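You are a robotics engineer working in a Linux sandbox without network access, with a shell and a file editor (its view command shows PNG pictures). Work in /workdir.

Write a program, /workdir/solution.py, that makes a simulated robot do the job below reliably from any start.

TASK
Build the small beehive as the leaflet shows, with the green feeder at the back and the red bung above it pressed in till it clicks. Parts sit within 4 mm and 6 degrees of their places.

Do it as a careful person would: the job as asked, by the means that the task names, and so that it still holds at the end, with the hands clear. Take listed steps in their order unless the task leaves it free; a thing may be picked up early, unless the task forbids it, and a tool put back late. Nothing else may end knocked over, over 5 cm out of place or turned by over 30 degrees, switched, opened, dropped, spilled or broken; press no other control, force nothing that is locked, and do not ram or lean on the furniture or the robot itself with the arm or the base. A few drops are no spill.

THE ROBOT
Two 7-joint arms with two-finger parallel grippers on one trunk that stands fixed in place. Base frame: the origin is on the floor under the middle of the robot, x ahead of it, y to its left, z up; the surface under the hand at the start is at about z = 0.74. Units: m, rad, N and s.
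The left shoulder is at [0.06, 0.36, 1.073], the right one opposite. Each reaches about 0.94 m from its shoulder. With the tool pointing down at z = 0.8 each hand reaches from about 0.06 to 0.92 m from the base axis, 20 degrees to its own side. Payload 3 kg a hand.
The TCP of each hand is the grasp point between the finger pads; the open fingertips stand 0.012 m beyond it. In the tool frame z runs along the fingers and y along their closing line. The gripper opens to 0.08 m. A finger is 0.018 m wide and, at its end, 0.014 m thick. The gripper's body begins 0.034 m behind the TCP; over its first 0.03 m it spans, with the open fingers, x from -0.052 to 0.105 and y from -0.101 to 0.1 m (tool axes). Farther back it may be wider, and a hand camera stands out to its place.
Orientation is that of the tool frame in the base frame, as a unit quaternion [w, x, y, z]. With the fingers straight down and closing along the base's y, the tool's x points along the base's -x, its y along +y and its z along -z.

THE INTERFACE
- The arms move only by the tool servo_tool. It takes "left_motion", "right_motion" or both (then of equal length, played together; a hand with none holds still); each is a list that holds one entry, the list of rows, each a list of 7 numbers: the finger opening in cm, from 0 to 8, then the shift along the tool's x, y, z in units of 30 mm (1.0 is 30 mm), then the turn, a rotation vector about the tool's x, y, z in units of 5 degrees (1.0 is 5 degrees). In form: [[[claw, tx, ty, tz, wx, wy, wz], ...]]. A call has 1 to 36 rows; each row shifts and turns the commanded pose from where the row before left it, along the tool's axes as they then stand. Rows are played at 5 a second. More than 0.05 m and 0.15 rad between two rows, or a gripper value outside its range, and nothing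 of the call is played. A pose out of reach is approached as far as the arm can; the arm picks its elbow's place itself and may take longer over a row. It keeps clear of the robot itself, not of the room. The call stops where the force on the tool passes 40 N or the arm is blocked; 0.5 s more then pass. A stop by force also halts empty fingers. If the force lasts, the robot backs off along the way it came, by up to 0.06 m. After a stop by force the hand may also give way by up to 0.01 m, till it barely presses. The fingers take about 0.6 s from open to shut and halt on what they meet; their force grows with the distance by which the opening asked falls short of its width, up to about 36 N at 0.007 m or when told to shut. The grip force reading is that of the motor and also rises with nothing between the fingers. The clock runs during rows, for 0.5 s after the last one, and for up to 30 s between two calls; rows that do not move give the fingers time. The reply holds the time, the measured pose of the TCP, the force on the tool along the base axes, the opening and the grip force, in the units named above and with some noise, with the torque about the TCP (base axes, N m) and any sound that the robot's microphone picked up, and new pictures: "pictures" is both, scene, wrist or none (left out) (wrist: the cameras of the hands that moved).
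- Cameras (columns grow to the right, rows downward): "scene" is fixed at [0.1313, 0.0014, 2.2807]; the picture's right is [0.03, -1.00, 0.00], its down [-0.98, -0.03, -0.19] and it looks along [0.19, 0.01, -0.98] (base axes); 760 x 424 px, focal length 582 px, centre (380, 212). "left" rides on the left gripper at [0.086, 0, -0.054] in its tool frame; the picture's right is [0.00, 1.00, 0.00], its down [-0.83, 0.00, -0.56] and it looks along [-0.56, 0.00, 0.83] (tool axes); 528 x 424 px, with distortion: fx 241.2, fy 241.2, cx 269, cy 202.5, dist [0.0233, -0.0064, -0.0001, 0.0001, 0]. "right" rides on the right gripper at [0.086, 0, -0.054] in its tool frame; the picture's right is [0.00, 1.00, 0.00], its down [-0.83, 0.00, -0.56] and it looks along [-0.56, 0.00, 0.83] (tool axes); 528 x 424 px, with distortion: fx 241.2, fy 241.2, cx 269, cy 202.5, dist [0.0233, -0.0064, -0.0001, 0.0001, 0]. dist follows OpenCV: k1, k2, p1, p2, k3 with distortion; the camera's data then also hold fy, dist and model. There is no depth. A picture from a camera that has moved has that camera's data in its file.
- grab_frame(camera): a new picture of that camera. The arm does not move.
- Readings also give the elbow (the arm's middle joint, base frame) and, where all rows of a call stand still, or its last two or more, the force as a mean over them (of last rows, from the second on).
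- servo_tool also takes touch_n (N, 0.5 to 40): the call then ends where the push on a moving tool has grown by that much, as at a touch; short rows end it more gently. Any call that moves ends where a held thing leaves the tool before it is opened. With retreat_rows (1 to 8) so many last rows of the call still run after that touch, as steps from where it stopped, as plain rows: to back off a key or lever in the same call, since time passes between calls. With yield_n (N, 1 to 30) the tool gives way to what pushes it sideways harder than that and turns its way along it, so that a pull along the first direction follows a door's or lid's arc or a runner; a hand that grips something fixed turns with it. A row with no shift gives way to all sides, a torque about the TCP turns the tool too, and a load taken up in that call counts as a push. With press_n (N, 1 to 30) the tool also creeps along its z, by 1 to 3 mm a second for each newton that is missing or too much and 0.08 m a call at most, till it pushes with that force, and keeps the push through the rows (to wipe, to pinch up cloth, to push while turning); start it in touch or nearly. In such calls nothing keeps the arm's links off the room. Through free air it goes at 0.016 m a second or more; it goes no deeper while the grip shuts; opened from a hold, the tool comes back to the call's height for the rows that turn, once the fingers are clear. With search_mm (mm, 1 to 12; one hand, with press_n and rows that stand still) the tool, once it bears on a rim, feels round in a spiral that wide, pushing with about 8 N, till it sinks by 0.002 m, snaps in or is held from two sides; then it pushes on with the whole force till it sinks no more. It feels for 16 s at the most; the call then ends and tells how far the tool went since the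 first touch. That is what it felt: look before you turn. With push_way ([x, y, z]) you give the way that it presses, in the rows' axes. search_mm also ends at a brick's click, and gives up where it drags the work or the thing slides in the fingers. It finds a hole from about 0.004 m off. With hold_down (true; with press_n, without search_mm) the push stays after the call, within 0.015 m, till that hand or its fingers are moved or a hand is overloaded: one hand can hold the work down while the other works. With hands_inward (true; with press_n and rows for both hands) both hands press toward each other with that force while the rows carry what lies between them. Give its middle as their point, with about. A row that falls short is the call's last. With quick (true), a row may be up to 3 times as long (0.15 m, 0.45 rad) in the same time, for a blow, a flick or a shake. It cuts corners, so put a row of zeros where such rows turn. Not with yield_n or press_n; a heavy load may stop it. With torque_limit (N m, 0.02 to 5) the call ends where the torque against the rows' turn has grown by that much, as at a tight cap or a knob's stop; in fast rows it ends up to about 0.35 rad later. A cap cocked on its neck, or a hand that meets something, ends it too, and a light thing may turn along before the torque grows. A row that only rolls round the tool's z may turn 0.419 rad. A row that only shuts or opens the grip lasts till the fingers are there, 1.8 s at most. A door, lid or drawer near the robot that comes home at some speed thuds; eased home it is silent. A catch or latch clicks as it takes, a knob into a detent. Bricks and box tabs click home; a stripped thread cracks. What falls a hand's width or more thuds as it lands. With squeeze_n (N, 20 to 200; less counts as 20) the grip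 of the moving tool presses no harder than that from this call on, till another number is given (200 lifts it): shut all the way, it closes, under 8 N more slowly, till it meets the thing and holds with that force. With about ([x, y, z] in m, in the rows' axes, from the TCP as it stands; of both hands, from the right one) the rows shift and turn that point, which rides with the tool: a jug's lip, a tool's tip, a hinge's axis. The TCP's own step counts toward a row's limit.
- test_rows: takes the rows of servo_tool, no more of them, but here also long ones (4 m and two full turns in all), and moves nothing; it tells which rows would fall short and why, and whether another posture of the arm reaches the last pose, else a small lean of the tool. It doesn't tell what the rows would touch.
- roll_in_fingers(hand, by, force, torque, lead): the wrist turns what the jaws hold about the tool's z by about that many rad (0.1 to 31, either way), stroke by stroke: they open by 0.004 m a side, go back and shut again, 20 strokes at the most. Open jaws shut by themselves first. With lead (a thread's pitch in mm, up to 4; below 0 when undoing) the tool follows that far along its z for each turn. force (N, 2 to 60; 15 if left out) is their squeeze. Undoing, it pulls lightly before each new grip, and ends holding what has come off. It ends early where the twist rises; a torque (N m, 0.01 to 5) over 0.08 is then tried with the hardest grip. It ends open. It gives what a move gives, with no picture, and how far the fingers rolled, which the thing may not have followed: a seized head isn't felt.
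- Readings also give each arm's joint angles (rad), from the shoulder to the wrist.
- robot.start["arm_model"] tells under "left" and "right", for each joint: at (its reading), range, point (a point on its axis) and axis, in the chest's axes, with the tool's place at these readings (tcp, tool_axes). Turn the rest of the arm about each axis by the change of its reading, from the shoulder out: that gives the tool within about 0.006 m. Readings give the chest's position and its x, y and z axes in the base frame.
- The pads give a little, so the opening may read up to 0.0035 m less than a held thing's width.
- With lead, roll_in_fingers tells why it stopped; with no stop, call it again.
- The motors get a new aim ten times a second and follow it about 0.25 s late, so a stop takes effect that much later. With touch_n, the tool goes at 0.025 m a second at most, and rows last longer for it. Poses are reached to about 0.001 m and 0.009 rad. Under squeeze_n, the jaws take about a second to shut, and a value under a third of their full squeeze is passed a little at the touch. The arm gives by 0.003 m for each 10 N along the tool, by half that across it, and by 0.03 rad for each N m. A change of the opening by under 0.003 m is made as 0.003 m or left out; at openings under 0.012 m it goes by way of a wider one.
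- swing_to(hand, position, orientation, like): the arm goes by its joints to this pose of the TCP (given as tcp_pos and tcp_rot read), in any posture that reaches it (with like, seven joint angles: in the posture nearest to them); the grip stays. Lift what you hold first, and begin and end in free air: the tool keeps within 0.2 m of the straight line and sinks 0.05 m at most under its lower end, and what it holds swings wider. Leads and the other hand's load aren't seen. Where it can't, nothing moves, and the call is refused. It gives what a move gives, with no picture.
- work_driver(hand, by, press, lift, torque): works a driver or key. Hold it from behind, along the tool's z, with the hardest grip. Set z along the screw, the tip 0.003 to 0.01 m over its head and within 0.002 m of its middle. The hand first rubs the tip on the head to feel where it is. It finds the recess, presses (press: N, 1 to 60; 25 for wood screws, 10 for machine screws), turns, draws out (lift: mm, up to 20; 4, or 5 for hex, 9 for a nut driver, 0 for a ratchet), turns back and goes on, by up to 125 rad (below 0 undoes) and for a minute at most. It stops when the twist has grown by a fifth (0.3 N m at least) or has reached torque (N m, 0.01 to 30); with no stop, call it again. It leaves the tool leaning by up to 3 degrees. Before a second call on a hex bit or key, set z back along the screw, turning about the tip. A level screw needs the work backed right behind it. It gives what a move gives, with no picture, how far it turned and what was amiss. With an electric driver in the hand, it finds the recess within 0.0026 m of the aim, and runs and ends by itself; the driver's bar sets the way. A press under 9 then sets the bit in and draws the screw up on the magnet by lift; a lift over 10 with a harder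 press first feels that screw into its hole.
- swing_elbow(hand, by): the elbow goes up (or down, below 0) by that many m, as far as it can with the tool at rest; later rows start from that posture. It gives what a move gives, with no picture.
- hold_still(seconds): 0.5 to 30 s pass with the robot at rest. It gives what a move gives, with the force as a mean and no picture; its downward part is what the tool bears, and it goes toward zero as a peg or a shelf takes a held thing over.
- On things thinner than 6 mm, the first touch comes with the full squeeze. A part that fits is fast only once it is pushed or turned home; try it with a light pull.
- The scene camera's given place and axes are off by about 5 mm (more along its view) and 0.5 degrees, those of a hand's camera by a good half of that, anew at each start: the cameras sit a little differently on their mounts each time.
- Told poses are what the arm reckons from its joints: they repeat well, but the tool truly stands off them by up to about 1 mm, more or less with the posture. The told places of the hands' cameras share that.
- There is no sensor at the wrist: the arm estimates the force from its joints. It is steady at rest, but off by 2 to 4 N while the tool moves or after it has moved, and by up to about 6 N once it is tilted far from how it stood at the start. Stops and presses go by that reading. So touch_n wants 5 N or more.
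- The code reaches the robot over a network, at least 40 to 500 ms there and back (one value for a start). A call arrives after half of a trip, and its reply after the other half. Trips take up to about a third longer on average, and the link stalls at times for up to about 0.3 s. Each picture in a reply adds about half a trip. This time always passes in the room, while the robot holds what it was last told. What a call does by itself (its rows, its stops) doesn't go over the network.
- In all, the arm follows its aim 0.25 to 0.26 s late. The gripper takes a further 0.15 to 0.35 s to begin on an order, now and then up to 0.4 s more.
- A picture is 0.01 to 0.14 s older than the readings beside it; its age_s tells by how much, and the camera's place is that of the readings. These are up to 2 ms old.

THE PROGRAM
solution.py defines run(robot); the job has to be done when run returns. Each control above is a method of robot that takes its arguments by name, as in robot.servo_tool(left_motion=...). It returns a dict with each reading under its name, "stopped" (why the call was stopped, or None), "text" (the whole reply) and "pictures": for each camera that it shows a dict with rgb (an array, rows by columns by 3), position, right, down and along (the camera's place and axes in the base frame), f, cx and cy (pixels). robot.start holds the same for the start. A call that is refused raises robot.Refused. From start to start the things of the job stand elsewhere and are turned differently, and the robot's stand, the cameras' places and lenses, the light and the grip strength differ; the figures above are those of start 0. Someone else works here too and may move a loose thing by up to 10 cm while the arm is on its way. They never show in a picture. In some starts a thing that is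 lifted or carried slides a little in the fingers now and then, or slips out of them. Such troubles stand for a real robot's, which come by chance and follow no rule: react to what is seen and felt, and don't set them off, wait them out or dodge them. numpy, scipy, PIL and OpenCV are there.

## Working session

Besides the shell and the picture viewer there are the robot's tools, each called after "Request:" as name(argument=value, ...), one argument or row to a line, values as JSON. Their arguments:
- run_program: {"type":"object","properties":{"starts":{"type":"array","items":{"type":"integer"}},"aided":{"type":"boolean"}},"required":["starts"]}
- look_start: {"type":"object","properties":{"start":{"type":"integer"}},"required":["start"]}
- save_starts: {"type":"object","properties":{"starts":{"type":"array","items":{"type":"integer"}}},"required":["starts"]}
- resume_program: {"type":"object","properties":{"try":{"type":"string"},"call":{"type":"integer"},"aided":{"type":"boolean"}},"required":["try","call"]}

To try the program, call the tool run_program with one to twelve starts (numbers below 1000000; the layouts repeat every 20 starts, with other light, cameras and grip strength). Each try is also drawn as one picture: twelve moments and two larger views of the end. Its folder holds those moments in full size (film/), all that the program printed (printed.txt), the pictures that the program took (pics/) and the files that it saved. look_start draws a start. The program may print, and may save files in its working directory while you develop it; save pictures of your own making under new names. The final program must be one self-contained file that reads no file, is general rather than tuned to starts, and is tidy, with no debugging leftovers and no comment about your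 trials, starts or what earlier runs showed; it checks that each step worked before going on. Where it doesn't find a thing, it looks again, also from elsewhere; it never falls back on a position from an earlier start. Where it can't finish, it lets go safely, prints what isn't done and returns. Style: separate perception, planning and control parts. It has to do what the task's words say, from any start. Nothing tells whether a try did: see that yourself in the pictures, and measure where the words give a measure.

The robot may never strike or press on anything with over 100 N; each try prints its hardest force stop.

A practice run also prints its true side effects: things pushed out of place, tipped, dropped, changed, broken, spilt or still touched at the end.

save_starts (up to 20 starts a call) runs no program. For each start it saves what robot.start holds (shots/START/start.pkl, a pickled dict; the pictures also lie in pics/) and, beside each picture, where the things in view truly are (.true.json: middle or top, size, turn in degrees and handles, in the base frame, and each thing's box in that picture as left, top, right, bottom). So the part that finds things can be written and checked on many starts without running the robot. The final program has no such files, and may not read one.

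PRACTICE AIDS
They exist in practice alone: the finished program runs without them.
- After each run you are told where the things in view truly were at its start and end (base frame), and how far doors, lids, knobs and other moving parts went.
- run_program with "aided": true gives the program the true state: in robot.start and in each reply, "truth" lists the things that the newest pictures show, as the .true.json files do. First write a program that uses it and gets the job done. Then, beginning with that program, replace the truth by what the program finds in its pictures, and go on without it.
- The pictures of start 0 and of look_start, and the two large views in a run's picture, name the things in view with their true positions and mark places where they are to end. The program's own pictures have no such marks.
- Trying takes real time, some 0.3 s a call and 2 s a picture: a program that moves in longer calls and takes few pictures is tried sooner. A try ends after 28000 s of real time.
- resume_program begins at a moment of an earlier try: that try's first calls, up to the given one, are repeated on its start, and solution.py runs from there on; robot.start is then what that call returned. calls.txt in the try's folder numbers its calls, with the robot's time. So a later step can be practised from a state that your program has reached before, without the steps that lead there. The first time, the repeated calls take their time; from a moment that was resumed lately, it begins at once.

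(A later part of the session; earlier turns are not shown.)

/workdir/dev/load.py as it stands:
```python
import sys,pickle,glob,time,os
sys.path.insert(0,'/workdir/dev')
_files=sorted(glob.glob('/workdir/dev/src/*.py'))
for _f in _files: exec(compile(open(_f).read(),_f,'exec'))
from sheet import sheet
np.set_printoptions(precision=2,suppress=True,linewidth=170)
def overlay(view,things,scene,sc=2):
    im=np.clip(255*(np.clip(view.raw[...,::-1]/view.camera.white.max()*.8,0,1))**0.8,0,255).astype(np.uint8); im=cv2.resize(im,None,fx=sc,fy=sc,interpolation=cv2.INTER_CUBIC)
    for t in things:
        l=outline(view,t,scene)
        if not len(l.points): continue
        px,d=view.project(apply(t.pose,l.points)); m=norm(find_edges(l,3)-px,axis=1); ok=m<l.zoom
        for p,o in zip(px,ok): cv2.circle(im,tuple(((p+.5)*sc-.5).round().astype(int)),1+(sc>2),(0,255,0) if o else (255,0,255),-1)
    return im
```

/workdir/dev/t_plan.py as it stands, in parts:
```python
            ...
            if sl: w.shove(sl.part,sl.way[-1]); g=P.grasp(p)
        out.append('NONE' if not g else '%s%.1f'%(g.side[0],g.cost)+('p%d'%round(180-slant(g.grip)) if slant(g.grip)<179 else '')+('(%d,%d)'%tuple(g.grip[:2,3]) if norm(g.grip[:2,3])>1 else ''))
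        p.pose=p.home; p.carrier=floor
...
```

```bash
cd /workdir; cat dev/src/e_control.py dev/src/f_job.py
```

```text
# ==========================================================================================
# Control
# ==========================================================================================

class Trouble(Exception):
    """A step did not work; the message says what was seen or felt."""


class Arm:
    """One arm. It keeps track of the pose it was last told, since rows start from there."""

    ROWS_PER_CALL = 36

    def __init__(self, robot, side):
        self.robot, self.side = robot, side
        self.reading = robot.start
        self.reach = Reach(side, robot.start)
        self.camera = Camera()
        self.aim, self.opening = self.pose, 80.0
        self.clicked = False
        self.held, self.grip = None, None

    @property
    def pose(self):
        w, x, y, z = self.reading[self.side + "_tcp_rot"]
        pose = shift(*1000 * np.array(self.reading[self.side + "_tcp_pos"]))
        pose[:3, :3] = Rotation.from_quat([x, y, z, w]).as_matrix()
        return pose

    @property
    def width(self):
        return 1000 * self.reading[self.side + "_gripper_width"]

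    @property
    def force_down(self):
        return self.reading[self.side + "_contact_force"][2]

    @property
    def hand(self):
        return Thing("hand", hand_shape(round(self.width)), self.pose)

    @property
    def middle(self):
        """The middle of the hand's casing."""
        return apply(self.pose, np.array([0, 0, -70]))

    def hold(self, part, grip):
        """Notes that the hand holds the part, as it is now believed to lie, by such a grip."""
        self.held = part
        self.grip = Grip(grip.cost, inv(part.pose) @ self.pose, grip.width, grip.opening)

    def move(self, goal, stride=40.0, **options):
        """Goes to the goal in a straight line; returns why it was stopped, or None."""
        poses = [self.aim, *self.reach.line(self.aim, goal, stride)]
        stop = self._play(poses + [poses[-1]], **options)
        drift = offset(self.aim, self.pose)
        self.aim = self.aim @ motion(drift * (1.0 if norm(drift[:3]) > 1.8 else 0.4))
        return stop

    def feel(self, goal, force=9):
        """Goes slowly toward the goal; returns True if it touched something on the way."""
        return bool(self.move(goal, stride=5, touch_n=force))

    def press_till_click(self, limit=34):
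        """Presses down in small steps; returns True at a click, False at the limit of force."""
        self.clicked, rest = False, self.force_down
        for _ in range(20):
            stop = self._play([self.aim, *[raised(self.aim, -2.0)] * 3])
            if stop or self.clicked or self.force_down - rest > limit:
                break
        return self.clicked

    def set_fingers(self, opening):
        """Opens or closes the fingers and waits till they are at rest."""
        self.opening = opening
        self._play([self.aim] * 2)
        for _ in range(3):
            width = self.width
            self._play([self.aim] * 2)
            if abs(self.width - width) < 1:
                break

    @property
    def wound_up(self):
        """Whether the shoulder's two turning joints have drifted toward their limits."""
        joints = self.reading[self.side + "_joint angles"]
        return max(abs(joints[0]), abs(joints[2])) > 1.7

    def unwind(self):
        """Swings to the same pose with the elbow up; this needs free air all round."""
        swing = np.radians(bearing(self.pose[:3, 3] - self.reach.shoulder))
        with suppress(self.robot.Refused):
            self.reading = self.robot.swing_to(
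                hand=self.side, position=self.reading[self.side + "_tcp_pos"],
                orientation=self.reading[self.side + "_tcp_rot"],
                like=[swing, -0.4, 0, 2.5, 0, 1, swing])
            self.aim = self.pose

    def _play(self, poses, **options):
        units = np.repeat([30.0, 5.0], 3)
        for first in range(0, len(poses) - 1, self.ROWS_PER_CALL):
            batch = poses[first:first + self.ROWS_PER_CALL + 1]
            rows = [[self.opening / 10, *(offset(a, b) / units).tolist()]
                    for a, b in zip(batch, batch[1:])]
            try:
                self.reading = self.robot.servo_tool(
                    **{self.side + "_motion": [rows]}, pictures="none", **options)
            except self.robot.Refused as refusal:
                raise Trouble(f"a move of the {self.side} arm was refused ({refusal})") from None
            self.clicked |= bool(re.search("heard: .*(snap|click)", self.reading["text"]))
            fell_short = "out of reach" in self.reading["text"]
            self.aim = self.pose if self.reading["stopped"] or fell_short else batch[-1]
            self._follow_held()
            if fell_short:
                raise Trouble(f"the {self.side} arm could not reach its goal")
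            if self.reading["stopped"]:
                return self.reading["stopped"]
        return None

    def _follow_held(self):
        if part := self.held:
            part.pose = self.pose @ inv(self.grip.pose)
            if self.width < self.grip.width - 5:
                self.held = None
                raise Trouble(f"the {part.name} slipped out of the fingers")


# ==========================================================================================
# The job
# ==========================================================================================

class Builder:
    """Looks the table over and builds the hive, checking each part before the next."""

    # Targets (x, y toward the arm's own side), distance, heading and pitch of the first looks.
    SURVEY = (((480, 450), 400, 0, -25), ((560, 380), 400, 70, -25), ((780, 280), 420, 0, -5),
              ((500, 200), 380, -90, -15), ((560, 30), 380, -140, -15), ((420, 150), 340, -45, -30))
    ATTEMPTS = 8

    def __init__(self, robot):
        self.robot, self.world = robot, World()
        self.arms = {side: Arm(robot, side) for side in ("left", "right")}
        self.planner = Planner({side: arm.reach for side, arm in self.arms.items()}, self.world)
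        self.groups, self.parts = kit(self.world.table)
        self.floor, self.stand = self.groups[0][0], self.groups[2][0]
        self.stand_shift = np.zeros(3)

    def build(self):
        self.survey()
        for part in self.parts:
            self.persist(part, self.install)
        self.persist(self.stand, self.put_back)

    def persist(self, part, step):
        """Tries the step till it works; after any trouble, frees the hands and looks afresh."""
        for attempt in range(self.ATTEMPTS):
            try:
                if attempt:
                    self.free_hands()
                    self.find(part)
                return step(part)
            except Trouble as trouble:
                print(f"Trouble: {trouble}.")
        raise Trouble(f"gave up on the {part.name}")

    # ---- Getting about ----

    def other(self, arm):
        return next(other for other in self.arms.values() if other is not arm)

    def go(self, arm, goal):
        """Takes the hand to the goal, once the other arm is out of its way."""
        other = self.other(arm)
        if min(distance_to_segment(other.middle, arm.middle, goal[:3, 3]),
               distance_to_segment(goal[:3, 3], other.reach.shoulder, other.middle)) < 195:
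            if not other.held:
                self.park(other)
        self.travel(arm, goal)

    def travel(self, arm, goal):
        """Takes the hand up, across above everything, and down to the goal."""
        carried = [each.held for each in self.arms.values()]
        tops = [thing.heights.max() for thing in self.world.things if thing not in carried]
        safe = max(tops, default=self.world.table + 270) + 20

        def above(pose):
            lowest = lowest_point(pose, arm.opening) - 10
            if arm.held:
                corners = apply(pose @ inv(arm.grip.pose), arm.held.shape.corners)
                lowest = min(lowest, corners[:, 2].min())
            return raised(pose, max(0.0, safe - lowest))

        stop = (above(arm.aim)[2, 3] > arm.aim[2, 3] + 5 and arm.move(above(arm.aim), stride=10)
                or arm.move(above(goal))
                or above(goal)[2, 3] > goal[2, 3] and arm.feel(goal))
        if stop:
            raise Trouble(f"the {arm.side} hand met something on its way")

    def park(self, arm):
        parking = tool_pose((350, 580 * arm.reach.sign, self.world.table + 340), 0)
        if norm(arm.pose[:3, 3] - parking[:3, 3]) > 20:
            self.travel(arm, parking)
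        if arm.wound_up and not arm.held:
            arm.unwind()

    # ---- Looking ----

    def snap(self, arm):
        picture = self.robot.grab_frame(camera=arm.side)["pictures"][arm.side]
        return View(picture, arm.camera, [arm.hand, self.other(arm).hand])

    def side_view(self, arm):
        """A picture of the hive from that arm's side."""
        target = apply(self.floor.pose, np.array([0, 0, 120]))
        pose = self.planner.viewpoint(arm.side, target, 400, 12, -70 * arm.reach.sign)
        if norm(pose[:3, 3] - arm.pose[:3, 3]) > 25:
            self.travel(arm, pose)
        return self.snap(arm)

    def look_over_table(self, arm, variant=0):
        """Pictures of the arm's half of the table; each variant takes them from other places."""
        sign, views = arm.reach.sign, []
        for each in (self.other(arm), arm):
            self.park(each)
        for (x, y), distance, heading, pitch in self.SURVEY:
            self.travel(arm, viewpoint((x, sign * y, self.world.table + 30), distance + 20 * variant,
                                       sign * (heading - 25 * variant), pitch))
            views.append(self.snap(arm))
        self.park(arm)
        return views

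    def look_round(self, arm, place):
        """Pictures of a place from three sides."""
        target, views = np.r_[place[:2], self.world.table + 50], []
        self.park(self.other(arm))
        arm.opening = 80
        outward = bearing(target - arm.reach.shoulder) - 45 * arm.reach.sign
        for by in (-110, 0, 110):
            self.travel(arm, self.planner.viewpoint(arm.side, target, 340, -5, outward + by))
            views.append(self.snap(arm))
        return views

    def survey(self):
        """Finds all things on the table, looking again from elsewhere if some are missing."""
        for variant in range(3):
            views = []
            for arm in self.arms.values():
                own = self.look_over_table(arm, variant)
                arm.camera.balance(own)
                views += own
            unseen = self.world.discover(self.groups, views)
            needed = [t.name for t in unseen if isinstance(t, Part) or t is self.floor]
            if not needed:
                self.world.things = [thing for thing in self.world.things if thing not in unseen]
                return
        raise Trouble("could not find: " + ", ".join(needed))

    def find(self, thing):
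        """Looks afresh for a thing and its neighbours: where it was last, then everywhere."""
        free = [arm for arm in self.arms.values() if not arm.held]
        nearest = min(free, key=lambda arm: norm(arm.reach.shoulder - thing.middle))
        views = self.look_round(nearest, thing.middle)
        if not self.recognise(thing, views, 230):
            views += [view for arm in free for view in self.look_over_table(arm)]
            if not self.recognise(thing, views, 2000):
                raise Trouble(f"the {thing.name} is nowhere to be seen")

    def recognise(self, thing, views, radius):
        """Corrects the places of the thing and of its neighbours; True if it is seen."""
        world = self.world
        carried = [arm.held for arm in self.arms.values()]
        for root in world.things:
            if (not root.carrier and root is not thing and root not in carried
                    and norm(root.middle - thing.middle) < 250):
                world.locate(root, views, None) or world.locate(root, views, 130)
        if thing is self.floor or thing is self.stand:
            return world.locate(thing, views, radius)
        seats = [thing.pose, thing.home, *(pose for pose, _ in thing.rests)]
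        seats = [seat for seat in seats if norm((seat - thing.pose)[:2, 3]) < 100]
        if not world.locate_fallen(thing, views, radius, seats):
            return False
        thing.carrier = next((carrier for pose, carrier in [(thing.home, self.floor), *thing.rests]
                              if norm((pose - thing.pose)[:3, 3]) < 30), None)
        return True

    def gauge_hive(self, arm, tool):
        """Measures the hive with the empty hand, from above that pose of the tool."""
        arm.opening = 80
        for _ in range(3):
            before = self.floor.pose
            self.go(arm, raised(tool, 90))
            if self.world.measure_hive(self.floor, [self.snap(arm)]) >= World.FOUND:
                return
            self.find(self.floor)
            tool = self.floor.pose @ inv(before) @ tool
        raise Trouble("the hive could not be measured")

    # ---- Taking and leaving a part ----

    def approach(self, part, choose):
        """Hovers over the part till a close look agrees with the plan that `choose` makes."""
        for _ in range(5):
            grasp = choose()
            arm, planned = self.arms[grasp.side], part.pose
            arm.opening = 80
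            if arm.wound_up:
                self.park(arm)
            self.go(arm, raised(part.pose @ grasp.grip.pose, 125))
            if not self.world.locate(part, [self.snap(arm)], 130):
                raise Trouble(f"the {part.name} is not where it was")
            if norm(offset(planned, part.pose)) < 5:
                return arm, grasp.grip
        raise Trouble(f"the {part.name} was never twice in the same place")

    def seize(self, arm, part, grip, opening):
        """Closes the hovering hand on the part, and checks the grip by feel and by sight."""
        tool = part.pose @ grip.pose
        part.failed_grips.append((arm.side, grip))
        arm.set_fingers(opening)
        if arm.feel(tool @ shift(z=-22)) or arm.feel(tool):
            problem = "the hand met something on its way"
        else:
            arm.set_fingers(0)
            centred = inv(grip.pose)
            centred[[0, 2], 3] = (inv(arm.pose) @ part.pose)[[0, 2], 3]
            part.pose = arm.pose @ centred
            if abs(arm.width - grip.width) > 2.5:
                problem = f"the fingers closed to {arm.width:.0f} mm"
            elif self.world.measure_grip(part, arm.pose, [self.snap(arm)]) < 0.4:
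                problem = "it is not seen in the fingers as it should be"
            else:
                part.pose = arm.pose @ centred
                part.failed_grips.pop()
                return arm.hold(part, grip)
        part.pose = tool @ inv(grip.pose)
        arm.set_fingers(opening)
        arm.move(arm.aim @ shift(z=-40), stride=8)
        raise Trouble(f"could not take the {part.name}: {problem}")

    def let_go(self, arm):
        """Opens the hand and draws it back along the fingers."""
        arm.held = None
        arm.set_fingers(arm.grip.opening)
        arm.move(arm.aim @ shift(z=-40), stride=8)

    def choose_grasp(self, part):
        """Plans how to take the part, first sliding things apart if there is no room."""
        for _ in range(3):
            if grasp := self.planner.grasp(part):
                return grasp
            self.slide(lambda: self.planner.room_for(part))
        raise Trouble(f"there is no way to take the {part.name}")

    def take(self, part):
        """Lifts the part; returns the arm that holds it by a grip fit for seating it."""
        if part.handling.hides:
            grasp = self.choose_grasp(part)
            placing = self.planner.placing(grasp.side, part, grasp.grip)
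            self.gauge_hive(self.arms[grasp.side], part.home @ placing.symmetry @ grasp.grip.pose)
        arm, grip = self.approach(part, lambda: self.choose_grasp(part))
        rest = part.pose, part.carrier
        self.seize(arm, part, grip, grip.opening)
        if part.carrier is not self.floor:
            part.rests.append(rest)
        part.carrier = None
        if arm.feel(raised(arm.aim, 25), force=20):
            raise Trouble(f"the {part.name} caught on something")
        return arm if self.planner.placing(arm.side, part, grip) else self.hand_over(arm, part, grip)

    def hand_over(self, giver, part, grip):
        """Passes a part that lay on its side to the other hand, which takes it by its top."""
        taker, plan = self.other(giver), self.planner.handover(giver.side, part, grip)
        if not plan:
            raise Trouble(f"the {part.name} cannot be passed from hand to hand")
        self.park(taker)
        self.travel(giver, plan.pose @ giver.grip.pose)
        taker.opening = 80
        taker.move(part.pose @ plan.grasp.grip.pose @ shift(z=-110))
        if self.world.measure_grip(part, giver.pose, [self.snap(giver), self.snap(taker)]) < 0.4:
            raise Trouble(f"the {part.name} is not seen in the fingers")
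        giver.hold(part, giver.grip)
        self.seize(taker, part, plan.grasp.grip, plan.grasp.grip.width + Planner.HANDOVER_OPENING)
        self.let_go(giver)
        giver.move(giver.aim @ shift(z=-70))
        self.park(giver)
        return taker

    def free_hands(self):
        """Sets a held part down: on its seat if it is over that, else where it has lain before."""
        for arm in self.arms.values():
            if part := arm.held:
                goal = raised(arm.aim, self.world.table - part.heights.min())
                if part.handling is CAGE or not part.is_over_home(6, 150):
                    rests = [pose @ arm.grip.pose for pose, _ in part.rests]
                    rests = [tool for tool in rests
                             if lean_cost(tool) + arm.reach.column_strain(tool, 130) < np.inf]
                    if rests:
                        goal = rests[0]
                        self.go(arm, raised(goal, part.handling.entry + 16))
                else:
                    goal = raised(arm.aim, (part.home - part.pose)[2, 3])
                arm.feel(raised(goal, -1), force=7)
                self.let_go(arm)

    # ---- Making room ----

    def slide(self, plan):
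        """Slides a thing over the table as `plan` says."""
        def choose():
            nonlocal slide
            if not (slide := plan()):
                raise Trouble("there is no room to move things apart")
            return slide.grasp

        slide = None
        choose()
        part = slide.part
        arm, grip = self.approach(part, choose)
        start, step = part.pose, offset(slide.way[0], slide.way[-1]) * 8 / 7
        self.seize(arm, part, grip, grip.opening)
        arm.held = None
        try:
            arm.feel(start @ motion(step) @ arm.grip.pose, force=20)
        finally:
            self.world.shove(part, arm.pose @ inv(arm.grip.pose))
            if part is self.stand:
                self.stand_shift += part.pose[:3, 3] - start[:3, 3]
            self.let_go(arm)

    def put_back(self, stand):
        """Undoes the slides of the frame stand, as far as there is room."""
        if norm(self.stand_shift) > 15:
            self.slide(lambda: next(self.planner.slides(
                stand, [shift(*-share * self.stand_shift) @ stand.pose
                        for share in (1.0, 0.85, 0.7, 0.5)]), None))

    # ---- Seating a part ----

    def check_hive(self, arm, part, view):
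        """Corrects the hive's place while the arm holds the part over it; False if it had moved."""
        if part.handling.hides:
            if not self.world.has_moved(self.floor, self.side_view(self.other(arm))):
                return True
        elif self.world.measure_hive(self.floor, [view]) >= World.FOUND:
            return True
        self.find(self.floor)
        return False

    def line_up(self, arm, part, height):
        """Holds the part that far above its seat and measures both; returns how to seat it."""
        for _ in range(5):
            placing = self.planner.placing(arm.side, part, arm.grip)
            if not placing:
                raise Trouble(f"the {part.name} cannot be seated as it is held")
            goal = raised(part.home @ placing.symmetry, height)
            if norm(goal[:2, 3] - part.pose[:2, 3]) > 15:
                self.go(arm, goal @ arm.grip.pose)
            else:
                arm.feel(goal @ arm.grip.pose)
            view = self.snap(arm)
            if self.world.measure_grip(part, arm.pose, [view]) < 0.4:
                raise Trouble(f"the {part.name} is not seen in the fingers")
            arm.hold(part, arm.grip)
            if not self.check_hive(arm, part, view):
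                height = part.handling.entry + 16
            elif norm(offset(raised(part.home @ placing.symmetry, height), part.pose)) < 10:
                return self.planner.placing(arm.side, part, arm.grip) or placing
        raise Trouble(f"the {part.name} could not be lined up with its seat")

    def seat(self, arm, part):
        """Lowers the held part into its seat, again and a little aside if it hangs up."""
        handling, height = part.handling, part.handling.entry + 16
        for aside in ((0, 0), (0, 0), (1, 0), (-1, 0), (0, 1), (0, -1)):
            placing = self.line_up(arm, part, height)
            tool = part.home @ shift(*aside) @ placing.symmetry @ arm.grip.pose
            if not arm.feel(raised(tool, handling.snug + 4), force=7):
                arm.feel(raised(tool, placing.short or -1.0), force=7)
            allowed = placing.short + (9 if handling is BUNG else 4.5)
            height = arm.pose[2, 3] - tool[2, 3]
            NOTE("  lowered", part.name, offset(tool, arm.pose), placing.short)
            if height < allowed:
                self.world.measure_grip(part, arm.pose, [self.snap(arm)])
                if part.is_over_home(4, allowed + 1):
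                    return
                arm.hold(part, arm.grip)
            height = max(height, handling.snug) + 14
            arm.feel(raised(arm.aim, height - arm.pose[2, 3] + tool[2, 3]), force=20)
        raise Trouble(f"the {part.name} would not go into its seat")

    def inspect(self, arm, part, pose):
        """Looks from above and from the side how a part lies that should be at this pose."""
        arm.opening = 80
        self.go(arm, raised(arm.aim, 80))
        views = [self.snap(arm), self.side_view(self.other(arm))]
        part.pose, part.carrier = pose, self.floor
        self.world.measure_hive(self.floor, views)
        if self.world.measure_landed(part, views, [part.pose]) < 0.4:
            raise Trouble(f"the {part.name} is not seen in its place")

    def press(self, part):
        """Presses the part home with the closed fingertips."""
        side, tool = self.planner.pressing(part)
        arm = self.arms[side]
        arm.opening = 0
        self.go(arm, raised(tool, 25))
        clicked = arm.feel(raised(tool, -3), force=6) and arm.press_till_click()
        arm.move(raised(tool, 40), stride=5)
        self.inspect(arm, part, part.home)
        if not clicked and not part.is_over_home(2, 2):
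            raise Trouble(f"the {part.name} did not click")

    def install(self, part):
        """Brings the part from wherever it is into its place."""
        pressed = part.handling is BUNG
        leeway = (5, 11) if pressed else (3.5, 4)
        if not part.is_over_home(*leeway):
            arm = self.take(part)
            self.seat(arm, part)
            self.let_go(arm)
            self.inspect(arm, part, raised(part.home, 5 if pressed else 0))
        if pressed and part.is_over_home(*leeway):
            self.press(part)
        if not part.is_over_home(3.5, 4):
            raise Trouble(f"the {part.name} does not sit in its place")
        part.seated, part.carrier = True, self.floor

    def withdraw(self):
        """Lets go of anything still held and takes both hands clear."""
        for _ in range(3):
            with suppress(Trouble):
                self.free_hands()
                for arm in self.arms.values():
                    self.park(arm)
                return


def run(robot):
    builder = Builder(robot)
    try:
        builder.build()
        print("The hive is built.")
    except Trouble as trouble:
        left = [part.name for part in builder.parts if not part.seated]
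        print(f"Stopped: {trouble}. Not done: {', '.join(left) or 'putting the frame stand back'}.")
    finally:
        builder.withdraw()
```

```bash
cd /workdir/dev; sed -i "s/slant(g.grip)/slant(g.grip.pose)/g; s/tuple(g.grip\[:2,3\])/tuple(g.grip.pose[:2,3])/; s/norm(g.grip\[:2,3\])/norm(g.grip.pose[:2,3])/" t_plan.py; timeout 550 python t_plan.py
```

```text
0 l1.9 l0.2(-64,0) l4.0 l3.8 l2.0 l3.8 l2.2 l0.4 l3.5 r2.2 l0.7 2.2s
1 l1.7 l0.2(-64,0) l3.9 l3.7 l1.9 l3.7 l2.1 l3.1p12 r3.2p12 r2.7p12 l0.7 2.2s
2 l1.8 l0.8(0,-94) l3.9 l3.7 l1.9 l4.4p12 l3.0(-25,0) l0.6 r3.0p12 r4.0 l0.5 2.5s
3 [body [-2. 40. -0.]] l2.2(13,0) l0.2(-64,0) l3.9 l3.7 l1.9 l3.7 l2.1 r0.5 r4.7p24 r3.3p24 r0.4 3.0s
4 [block [ 39. -10.   0.]] l3.5(38,0) l0.2(-64,0) l4.5p12 l4.3p12 l2.5p12 l4.4p12 r3.3 l1.9 r3.1p24 l3.4 r0.5 3.0s
5 l1.8 l0.2(64,0) l3.9 l3.7 l1.9 l3.7 l2.1 l0.7 r3.1p12 r3.5 l1.3p12 2.4s
6 l2.1(-13,0) l0.2(-64,0) l3.9 l3.7 l1.9 l3.7 l2.1 r0.5 r2.0 r2.6p12 r0.4 2.4s
7 l1.8 l0.3(64,0) l3.9 l3.7 l1.9 l3.7 l2.2 r0.3 r1.9 r1.9 r0.2 2.3s
8 l4.0(-26,0) l0.1(-64,0) l4.5p12 l4.3p12 l2.5p12 l4.4p12 l3.6p12 l1.4p12 r2.9p12 r2.6 l0.9 2.4s
9 l1.8 l0.3(-64,0) l3.9 l3.7 l1.9 l3.7 l2.1 l0.6 r3.5p12 r3.9 l0.7 2.0s
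10 l1.7 l0.2(64,0) l3.9 l3.7 l1.9 l3.7 [stand [19. 35. -0.]] l2.6 l0.4 r3.0 r3.1 l0.3 3.0s
11 l3.0(-26,0) l0.2(64,0) l4.5p12 l4.4p12 l2.5p12 l5.4p12(-25,0) r4.7(-25,0) r0.8 r2.8p12 l1.7 r0.7 2.3s
12 l1.9 l0.8(0,94) l3.9 l3.7 l1.9 l6.2p24(-25,0) l6.3p24(-40,0) l0.8 r2.7 r3.5 r1.4p12 2.1s
13 [block [-23.  33.   0.]] l3.0(-38,0) l0.2(-64,0) l3.9 l3.6 l1.9 l3.7 l2.1 l0.4 r5.1p24 r4.7p24 l0.2 4.1s
14 l1.8 l0.2(64,0) l3.9 l3.7 l1.9 l4.5(-25,0) l4.6p12(-25,0) l0.5 r3.2 r3.5 r1.2 2.3s
15 l3.9(13,0) l0.2(64,0) l4.0 l3.7 l1.9 l3.7 l2.2 r0.4 r2.2 l2.6p12 r0.3 2.6s
16 l2.0 l0.2(64,0) l4.5 l3.7 l1.9 l4.5(-25,0) l3.0(-25,0) r0.5 r2.4p12 r2.0 r0.4 2.2s
17 l1.8 l0.2(64,0) l3.9 l3.7 l1.9 l3.7 l6.9p24(-40,0) l0.5 r2.8 r2.2 r1.5p12 2.1s
18 l2.0 l0.3(64,0) l3.9 l3.7 l1.9 l3.7 l3.0(-25,0) r0.6 r2.4 r1.8 r0.5 2.1s
19 l4.1(-26,0) l0.2(64,0) l3.9 l3.7 l1.9 l3.7 l2.1 r0.7 r2.2 r2.9p12 r0.6 2.1s
```

Request:
run_program(
  starts=[0,1,2,3,4,5,6,8,10,11,12,17],
  aided=true,
)

```text
start 0: the program ran to its end; ended at 729 s after 360 calls; force stops 0; side effects: none; picture: runs/018_start0/film.png
truly, at the start (base frame, m): hive floor middle [0.643, 0.139, 0.767], turned 83.0 degrees; entrance block middle [0.482, 0.519, 0.748], turned -113.0 degrees; hive body middle [0.636, 0.357, 0.796], turned -86.0 degrees; comb frame middle [0.404, 0.339, 0.793], turned 5.0 degrees; comb frame middle [0.407, 0.305, 0.793], turned 5.0 degrees; comb frame middle [0.413, 0.237, 0.793], turned 5.0 degrees; comb frame middle [0.416, 0.204, 0.793], turned 5.0 degrees; frame feeder middle [0.41, 0.271, 0.793], turned 5.0 degrees; crown board middle [0.329, 0.014, 0.751], turned -178.0 degrees; queen cage middle [0.329, -0.127, 0.767], turned 173.0 degrees; hive roof middle [0.555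, -0.089, 0.782], turned -74.0 degrees; feed bung middle [0.335, -0.319, 0.75], turned -135.0 degrees; frame stand middle [0.41, 0.271, 0.789], turned 5.0 degrees; cage block middle [0.42, -0.275, 0.755], turned -90.0 degrees
truly, at the end (base frame, m): hive floor middle [0.643, 0.139, 0.767], turned 83.0 degrees; hive body middle [0.627, 0.14, 0.84], turned -97.0 degrees; hive roof middle [0.629, 0.14, 0.924], turned 83.0 degrees; frame stand middle [0.41, 0.271, 0.789], turned 5.0 degrees
Trouble: could not take the bung: the fingers closed to 0 mm.
The hive is built.

start 1: the program ran to its end; ended at 723 s after 370 calls; force stops 0; side effects: none; picture: runs/018_start1/film.png
truly, at the start (base frame, m): hive floor middle [0.703, 0.128, 0.767], turned 90.0 degrees; entrance block middle [0.563, 0.558, 0.748], turned 143.0 degrees; hive body middle [0.717, 0.342, 0.796], turned -81.0 degrees; comb frame middle [0.436, 0.415, 0.793], turned -10.0 degrees; comb frame middle [0.43, 0.382, 0.793], turned -10.0 degrees; comb frame middle [0.419, 0.315, 0.793], turned -10.0 degrees; comb frame middle [0.413, 0.281, 0.793], turned -10.0 degrees; frame feeder middle [0.424, 0.348, 0.793], turned -10.0 degrees; crown board middle [0.418, -0.109, 0.751], turned -10.0 degrees; queen cage middle [0.546, -0.382, 0.767], turned 124.0 degrees; hive roof middle [0.644, -0.09, 0.782], turned 81.0 degrees; feed bung middle [0.387, -0.307, 0.75], turned 168.0 degrees; frame stand middle [0.424, 0.348, 0.789], turned -10.0 degrees; leaflet middle [0.905, -0.231, 0.873], turned -93.0 degrees; cage block middle [0.47, -0.275, 0.755], turned -90.0 degrees
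truly, at the end (base frame, m): hive floor middle [0.703, 0.128, 0.767], turned 90.0 degrees; hive body middle [0.685, 0.127, 0.84], turned -90.0 degrees; hive roof middle [0.686, 0.127, 0.924], turned 90.0 degrees; frame stand middle [0.424, 0.348, 0.789], turned -10.0 degrees
Trouble: the crown board slipped out of the fingers.
Trouble: the queen cage is not where it was.
The hive is built.

start 2: the program ran to its end; ended at 724 s after 374 calls; force stops 0; side effects: none; picture: runs/018_start2/film.png
truly, at the start (base frame, m): hive floor middle [0.602, 0.15, 0.767], turned -92.0 degrees; entrance block middle [0.661, 0.477, 0.748], turned -97.0 degrees; hive body middle [0.881, 0.271, 0.796], turned -101.0 degrees; comb frame middle [0.496, 0.416, 0.793], turned 0.0 degrees; comb frame middle [0.496, 0.382, 0.793], turned 0.0 degrees; comb frame middle [0.496, 0.314, 0.793], turned 0.0 degrees; comb frame middle [0.496, 0.28, 0.793], turned 0.0 degrees; frame feeder middle [0.496, 0.348, 0.793], turned 0.0 degrees; crown board middle [0.451, -0.054, 0.751], turned -3.0 degrees; queen cage middle [0.686, -0.292, 0.767], turned 160.0 degrees; hive roof middle [0.673, -0.07, 0.782], turned -1.0 degrees; feed bung middle [0.441, -0.196, 0.75], turned 116.0 degrees; frame stand middle [0.496, 0.348, 0.789], turned 0.0 degrees; cage block middle [0.52, -0.225, 0.755], turned -90.0 degrees
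truly, at the end (base frame, m): hive floor middle [0.602, 0.15, 0.767], turned -92.0 degrees; entrance block middle [0.526, 0.153, 0.776], turned -92.0 degrees; hive body middle [0.62, 0.15, 0.84], turned -92.0 degrees; hive roof middle [0.62, 0.15, 0.924], turned 88.0 degrees; frame stand middle [0.496, 0.348, 0.789], turned 0.0 degrees
Trouble: the comb frame slipped out of the fingers.
Trouble: the comb frame slipped out of the fingers.
The hive is built.

start 3: the program ran to its end; ended at 889 s after 412 calls; force stops 0; side effects: none; picture: runs/018_start3/film.png
truly, at the start (base frame, m): hive floor middle [0.53, 0.045, 0.767], turned -91.0 degrees; entrance block middle [0.533, 0.448, 0.748], turned -167.0 degrees; hive body middle [0.649, 0.293, 0.796], turned -93.0 degrees; comb frame middle [0.413, 0.354, 0.793], turned -13.0 degrees; comb frame middle [0.405, 0.321, 0.793], turned -13.0 degrees; comb frame middle [0.391, 0.254, 0.793], turned -13.0 degrees; comb frame middle [0.383, 0.221, 0.793], turned -13.0 degrees; frame feeder middle [0.398, 0.287, 0.793], turned -13.0 degrees; crown board middle [0.368, -0.178, 0.751], turned 6.0 degrees; queen cage middle [0.319, -0.351, 0.767], turned 80.0 degrees; hive roof middle [0.598, -0.191, 0.782], turned 166.0 degrees; feed bung middle [0.304, -0.403, 0.75], turned 14.0 degrees; frame stand middle [0.398, 0.287, 0.789], turned -13.0 degrees; leaflet middle [0.856, -0.287, 0.873], turned -87.0 degrees; cage block middle [0.42, -0.325, 0.755], turned -90.0 degrees
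truly, at the end (base frame, m): hive floor middle [0.53, 0.045, 0.767], turned -91.0 degrees; hive body middle [0.549, 0.045, 0.84], turned -91.0 degrees; hive roof middle [0.55, 0.045, 0.924], turned 89.0 degrees; cage block middle [0.42, -0.325, 0.755], turned -90.0 degrees; frame stand middle [0.399, 0.29, 0.789], turned -12.0 degrees
Trouble: could not take the body: the hand met something on its way.
Trouble: the left arm could not reach its goal.
The hive is built.

start 4: the program ran to its end; ended at 691 s after 364 calls; force stops 0; side effects: none; picture: runs/018_start4/film.png
truly, at the start (base frame, m): hive floor middle [0.437, 0.038, 0.767], turned -88.0 degrees; entrance block middle [0.388, 0.414, 0.748], turned 14.0 degrees; hive body middle [0.712, 0.213, 0.796], turned -121.0 degrees; comb frame middle [0.38, 0.324, 0.793], turned -20.0 degrees; comb frame middle [0.368, 0.292, 0.793], turned -20.0 degrees; comb frame middle [0.345, 0.228, 0.793], turned -20.0 degrees; comb frame middle [0.334, 0.196, 0.793], turned -20.0 degrees; frame feeder middle [0.357, 0.26, 0.793], turned -20.0 degrees; crown board middle [0.322, -0.165, 0.751], turned 0.0 degrees; queen cage middle [0.293, -0.35, 0.767], turned 104.0 degrees; hive roof middle [0.532, -0.222, 0.782], turned 20.0 degrees; feed bung middle [0.313, -0.401, 0.75], turned 158.0 degrees; frame stand middle [0.357, 0.26, 0.789], turned -20.0 degrees; leaflet middle [0.804, -0.164, 0.873], turned -91.0 degrees; cage block middle [0.37, -0.325, 0.755], turned -90.0 degrees
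truly, at the end (base frame, m): hive floor middle [0.437, 0.038, 0.767], turned -88.0 degrees; entrance block middle [0.361, 0.036, 0.776], turned -88.0 degrees; hive body middle [0.455, 0.039, 0.84], turned -88.0 degrees; hive roof middle [0.455, 0.039, 0.924], turned -88.0 degrees; cage block middle [0.37, -0.325, 0.755], turned -90.0 degrees; frame stand middle [0.357, 0.261, 0.789], turned -20.0 degrees
The hive is built.

start 5: the program ran to its end; ended at 780 s after 342 calls; force stops 0; side effects: none; picture: runs/018_start5/film.png
truly, at the start (base frame, m): hive floor middle [0.6, 0.148, 0.767], turned -82.0 degrees; entrance block middle [0.55, 0.617, 0.748], turned 102.0 degrees; hive body middle [0.775, 0.364, 0.796], turned 106.0 degrees; comb frame middle [0.478, 0.423, 0.793], turned -6.0 degrees; comb frame middle [0.475, 0.389, 0.793], turned -6.0 degrees; comb frame middle [0.468, 0.321, 0.793], turned -6.0 degrees; comb frame middle [0.464, 0.287, 0.793], turned -6.0 degrees; frame feeder middle [0.471, 0.355, 0.793], turned -6.0 degrees; crown board middle [0.507, -0.066, 0.751], turned 5.0 degrees; queen cage middle [0.563, -0.306, 0.767], turned 146.0 degrees; hive roof middle [0.695, -0.099, 0.782], turned 2.0 degrees; feed bung middle [0.397, -0.216, 0.75], turned -94.0 degrees; frame stand middle [0.471, 0.355, 0.789], turned -6.0 degrees; cage block middle [0.52, -0.225, 0.755], turned -90.0 degrees
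truly, at the end (base frame, m): hive floor middle [0.6, 0.148, 0.767], turned -82.0 degrees; hive body middle [0.617, 0.15, 0.84], turned 98.0 degrees; hive roof middle [0.616, 0.15, 0.924], turned 98.0 degrees; frame stand middle [0.471, 0.354, 0.789], turned -6.0 degrees
The hive is built.

start 6: the program ran to its end; ended at 773 s after 365 calls; force stops 0; side effects: none; picture: runs/018_start6/film.png
truly, at the start (base frame, m): hive floor middle [0.539, 0.033, 0.767], turned -92.0 degrees; entrance block middle [0.659, 0.435, 0.748], turned 154.0 degrees; hive body middle [0.804, 0.201, 0.796], turned 24.0 degrees; comb frame middle [0.511, 0.378, 0.793], turned -2.0 degrees; comb frame middle [0.51, 0.344, 0.793], turned -2.0 degrees; comb frame middle [0.508, 0.276, 0.793], turned -2.0 degrees; comb frame middle [0.507, 0.242, 0.793], turned -2.0 degrees; frame feeder middle [0.509, 0.31, 0.793], turned -2.0 degrees; crown board middle [0.477, -0.185, 0.751], turned -3.0 degrees; queen cage middle [0.375, -0.313, 0.767], turned -65.0 degrees; hive roof middle [0.695, -0.243, 0.782], turned -176.0 degrees; feed bung middle [0.449, -0.361, 0.75], turned 67.0 degrees; frame stand middle [0.509, 0.31, 0.789], turned -2.0 degrees; cage block middle [0.52, -0.325, 0.755], turned -90.0 degrees; leaflet middle [0.957, -0.231, 0.873], turned -89.0 degrees
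truly, at the end (base frame, m): hive floor middle [0.54, 0.033, 0.767], turned -92.0 degrees; entrance block middle [0.462, 0.036, 0.776], turned 88.0 degrees; hive body middle [0.557, 0.033, 0.84], turned -92.0 degrees; hive roof middle [0.557, 0.033, 0.924], turned 88.0 degrees; frame stand middle [0.509, 0.31, 0.789], turned -2.0 degrees; cage block middle [0.52, -0.325, 0.755], turned -90.0 degrees
Trouble: the comb frame slipped out of the fingers.
The hive is built.

start 8: the program ran to its end; ended at 803 s after 407 calls; force stops 0; side effects: none; picture: runs/018_start8/film.png
truly, at the start (base frame, m): hive floor middle [0.492, 0.139, 0.767], turned -88.0 degrees; entrance block middle [0.366, 0.516, 0.748], turned -159.0 degrees; hive body middle [0.675, 0.359, 0.796], turned -132.0 degrees; comb frame middle [0.369, 0.408, 0.793], turned -3.0 degrees; comb frame middle [0.367, 0.374, 0.793], turned -3.0 degrees; comb frame middle [0.363, 0.306, 0.793], turned -3.0 degrees; comb frame middle [0.361, 0.272, 0.793], turned -3.0 degrees; frame feeder middle [0.365, 0.34, 0.793], turned -3.0 degrees; crown board middle [0.373, -0.064, 0.751], turned -6.0 degrees; hive roof middle [0.58, -0.136, 0.782], turned 18.0 degrees; feed bung middle [0.358, -0.261, 0.75], turned -176.0 degrees; cage block middle [0.42, -0.225, 0.755], turned -90.0 degrees; frame stand middle [0.365, 0.34, 0.789], turned -3.0 degrees; leaflet middle [0.815, -0.167, 0.873], turned -89.0 degrees
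truly, at the end (base frame, m): hive floor middle [0.493, 0.139, 0.767], turned -88.0 degrees; entrance block middle [0.417, 0.137, 0.776], turned 92.0 degrees; hive body middle [0.51, 0.14, 0.84], turned -88.0 degrees; hive roof middle [0.511, 0.14, 0.924], turned 92.0 degrees; frame stand middle [0.365, 0.342, 0.789], turned -4.0 degrees
Trouble: could not take the body: the hand met something on its way.
The hive is built.

start 10: the program ran to its end; ended at 769 s after 364 calls; force stops 0; side effects: none; picture: runs/018_start10/film.png
truly, at the start (base frame, m): hive floor middle [0.536, 0.188, 0.767], turned -94.0 degrees; entrance block middle [0.572, 0.607, 0.748], turned -9.0 degrees; hive body middle [0.709, 0.432, 0.796], turned 22.0 degrees; comb frame middle [0.492, 0.475, 0.793], turned -2.0 degrees; comb frame middle [0.491, 0.442, 0.793], turned -2.0 degrees; comb frame middle [0.489, 0.374, 0.793], turned -2.0 degrees; comb frame middle [0.488, 0.34, 0.793], turned -2.0 degrees; frame feeder middle [0.49, 0.408, 0.793], turned -2.0 degrees; crown board middle [0.404, -0.016, 0.751], turned 5.0 degrees; queen cage middle [0.631, -0.22, 0.767], turned 46.0 degrees; hive roof middle [0.605, -0.035, 0.782], turned 0.0 degrees; feed bung middle [0.361, -0.193, 0.75], turned 109.0 degrees; frame stand middle [0.49, 0.408, 0.789], turned -2.0 degrees; cage block middle [0.47, -0.175, 0.755], turned -90.0 degrees; leaflet middle [0.88, -0.117, 0.873], turned -83.0 degrees
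truly, at the end (base frame, m): hive floor middle [0.536, 0.187, 0.767], turned -94.0 degrees; entrance block middle [0.46, 0.193, 0.776], turned -94.0 degrees; hive body middle [0.553, 0.185, 0.84], turned 85.0 degrees; hive roof middle [0.552, 0.185, 0.924], turned 85.0 degrees; frame stand middle [0.489, 0.409, 0.789], turned -1.0 degrees
The hive is built.

start 11: the program ran to its end; ended at 663 s after 349 calls; force stops 0; side effects: none; picture: runs/018_start11/film.png
truly, at the start (base frame, m): hive floor middle [0.48, 0.1, 0.767], turned -97.0 degrees; entrance block middle [0.471, 0.446, 0.748], turned 169.0 degrees; hive body middle [0.623, 0.293, 0.796], turned 94.0 degrees; comb frame middle [0.367, 0.381, 0.793], turned 4.0 degrees; comb frame middle [0.369, 0.347, 0.793], turned 4.0 degrees; comb frame middle [0.374, 0.28, 0.793], turned 4.0 degrees; comb frame middle [0.376, 0.246, 0.793], turned 4.0 degrees; frame feeder middle [0.371, 0.314, 0.793], turned 4.0 degrees; crown board middle [0.353, -0.125, 0.751], turned 4.0 degrees; queen cage middle [0.284, 0.048, 0.767], turned 0.0 degrees; hive roof middle [0.55, -0.151, 0.782], turned -1.0 degrees; feed bung middle [0.358, -0.336, 0.75], turned 111.0 degrees; leaflet middle [0.79, -0.138, 0.873], turned -80.0 degrees; frame stand middle [0.371, 0.314, 0.789], turned 4.0 degrees; cage block middle [0.42, -0.275, 0.755], turned -90.0 degrees
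truly, at the end (base frame, m): hive floor middle [0.48, 0.1, 0.767], turned -97.0 degrees; hive body middle [0.497, 0.098, 0.84], turned 83.0 degrees; hive roof middle [0.498, 0.098, 0.924], turned 83.0 degrees; frame stand middle [0.371, 0.313, 0.789], turned 4.0 degrees
The hive is built.

start 12: the program ran to its end; ended at 721 s after 387 calls; force stops 0; side effects: none; picture: runs/018_start12/film.png
truly, at the start (base frame, m): hive floor middle [0.696, 0.114, 0.767], turned 90.0 degrees; entrance block middle [0.681, 0.533, 0.748], turned -127.0 degrees; hive body middle [0.838, 0.357, 0.796], turned 102.0 degrees; comb frame middle [0.558, 0.385, 0.793], turned 9.0 degrees; comb frame middle [0.563, 0.351, 0.793], turned 9.0 degrees; comb frame middle [0.573, 0.284, 0.793], turned 9.0 degrees; comb frame middle [0.578, 0.25, 0.793], turned 9.0 degrees; frame feeder middle [0.568, 0.317, 0.793], turned 9.0 degrees; crown board middle [0.504, -0.103, 0.751], turned 6.0 degrees; queen cage middle [0.496, -0.358, 0.767], turned 81.0 degrees; hive roof middle [0.697, -0.106, 0.782], turned -3.0 degrees; feed bung middle [0.457, -0.258, 0.75], turned -1.0 degrees; frame stand middle [0.568, 0.317, 0.789], turned 9.0 degrees; cage block middle [0.57, -0.275, 0.755], turned -90.0 degrees; leaflet middle [0.965, -0.261, 0.873], turned -79.0 degrees
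truly, at the end (base frame, m): hive floor middle [0.696, 0.114, 0.767], turned 90.0 degrees; hive body middle [0.677, 0.113, 0.84], turned 90.0 degrees; hive roof middle [0.675, 0.112, 0.924], turned -90.0 degrees
Trouble: the roof would not go into its seat.
The hive is built.

start 17: the program ran to its end; ended at 682 s after 367 calls; force stops 0; side effects: none; picture: runs/018_start17/film.png
truly, at the start (base frame, m): hive floor middle [0.647, 0.135, 0.767], turned 90.0 degrees; entrance block middle [0.487, 0.547, 0.748], turned -171.0 degrees; hive body middle [0.812, 0.361, 0.796], turned 95.0 degrees; comb frame middle [0.504, 0.417, 0.793], turned 11.0 degrees; comb frame middle [0.511, 0.384, 0.793], turned 11.0 degrees; comb frame middle [0.524, 0.317, 0.793], turned 11.0 degrees; comb frame middle [0.53, 0.284, 0.793], turned 11.0 degrees; frame feeder middle [0.517, 0.35, 0.793], turned 11.0 degrees; crown board middle [0.473, -0.059, 0.751], turned -4.0 degrees; queen cage middle [0.581, -0.345, 0.767], turned 12.0 degrees; hive roof middle [0.683, -0.172, 0.782], turned 169.0 degrees; feed bung middle [0.433, -0.243, 0.75], turned -93.0 degrees; frame stand middle [0.517, 0.35, 0.789], turned 11.0 degrees; cage block middle [0.52, -0.225, 0.755], turned -90.0 degrees; leaflet middle [0.947, -0.155, 0.873], turned -90.0 degrees
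truly, at the end (base frame, m): hive floor middle [0.647, 0.135, 0.767], turned 90.0 degrees; hive body middle [0.631, 0.136, 0.84], turned 90.0 degrees; hive roof middle [0.631, 0.136, 0.924], turned -90.0 degrees; frame stand middle [0.517, 0.351, 0.789], turned 11.0 degrees
The hive is built.
```

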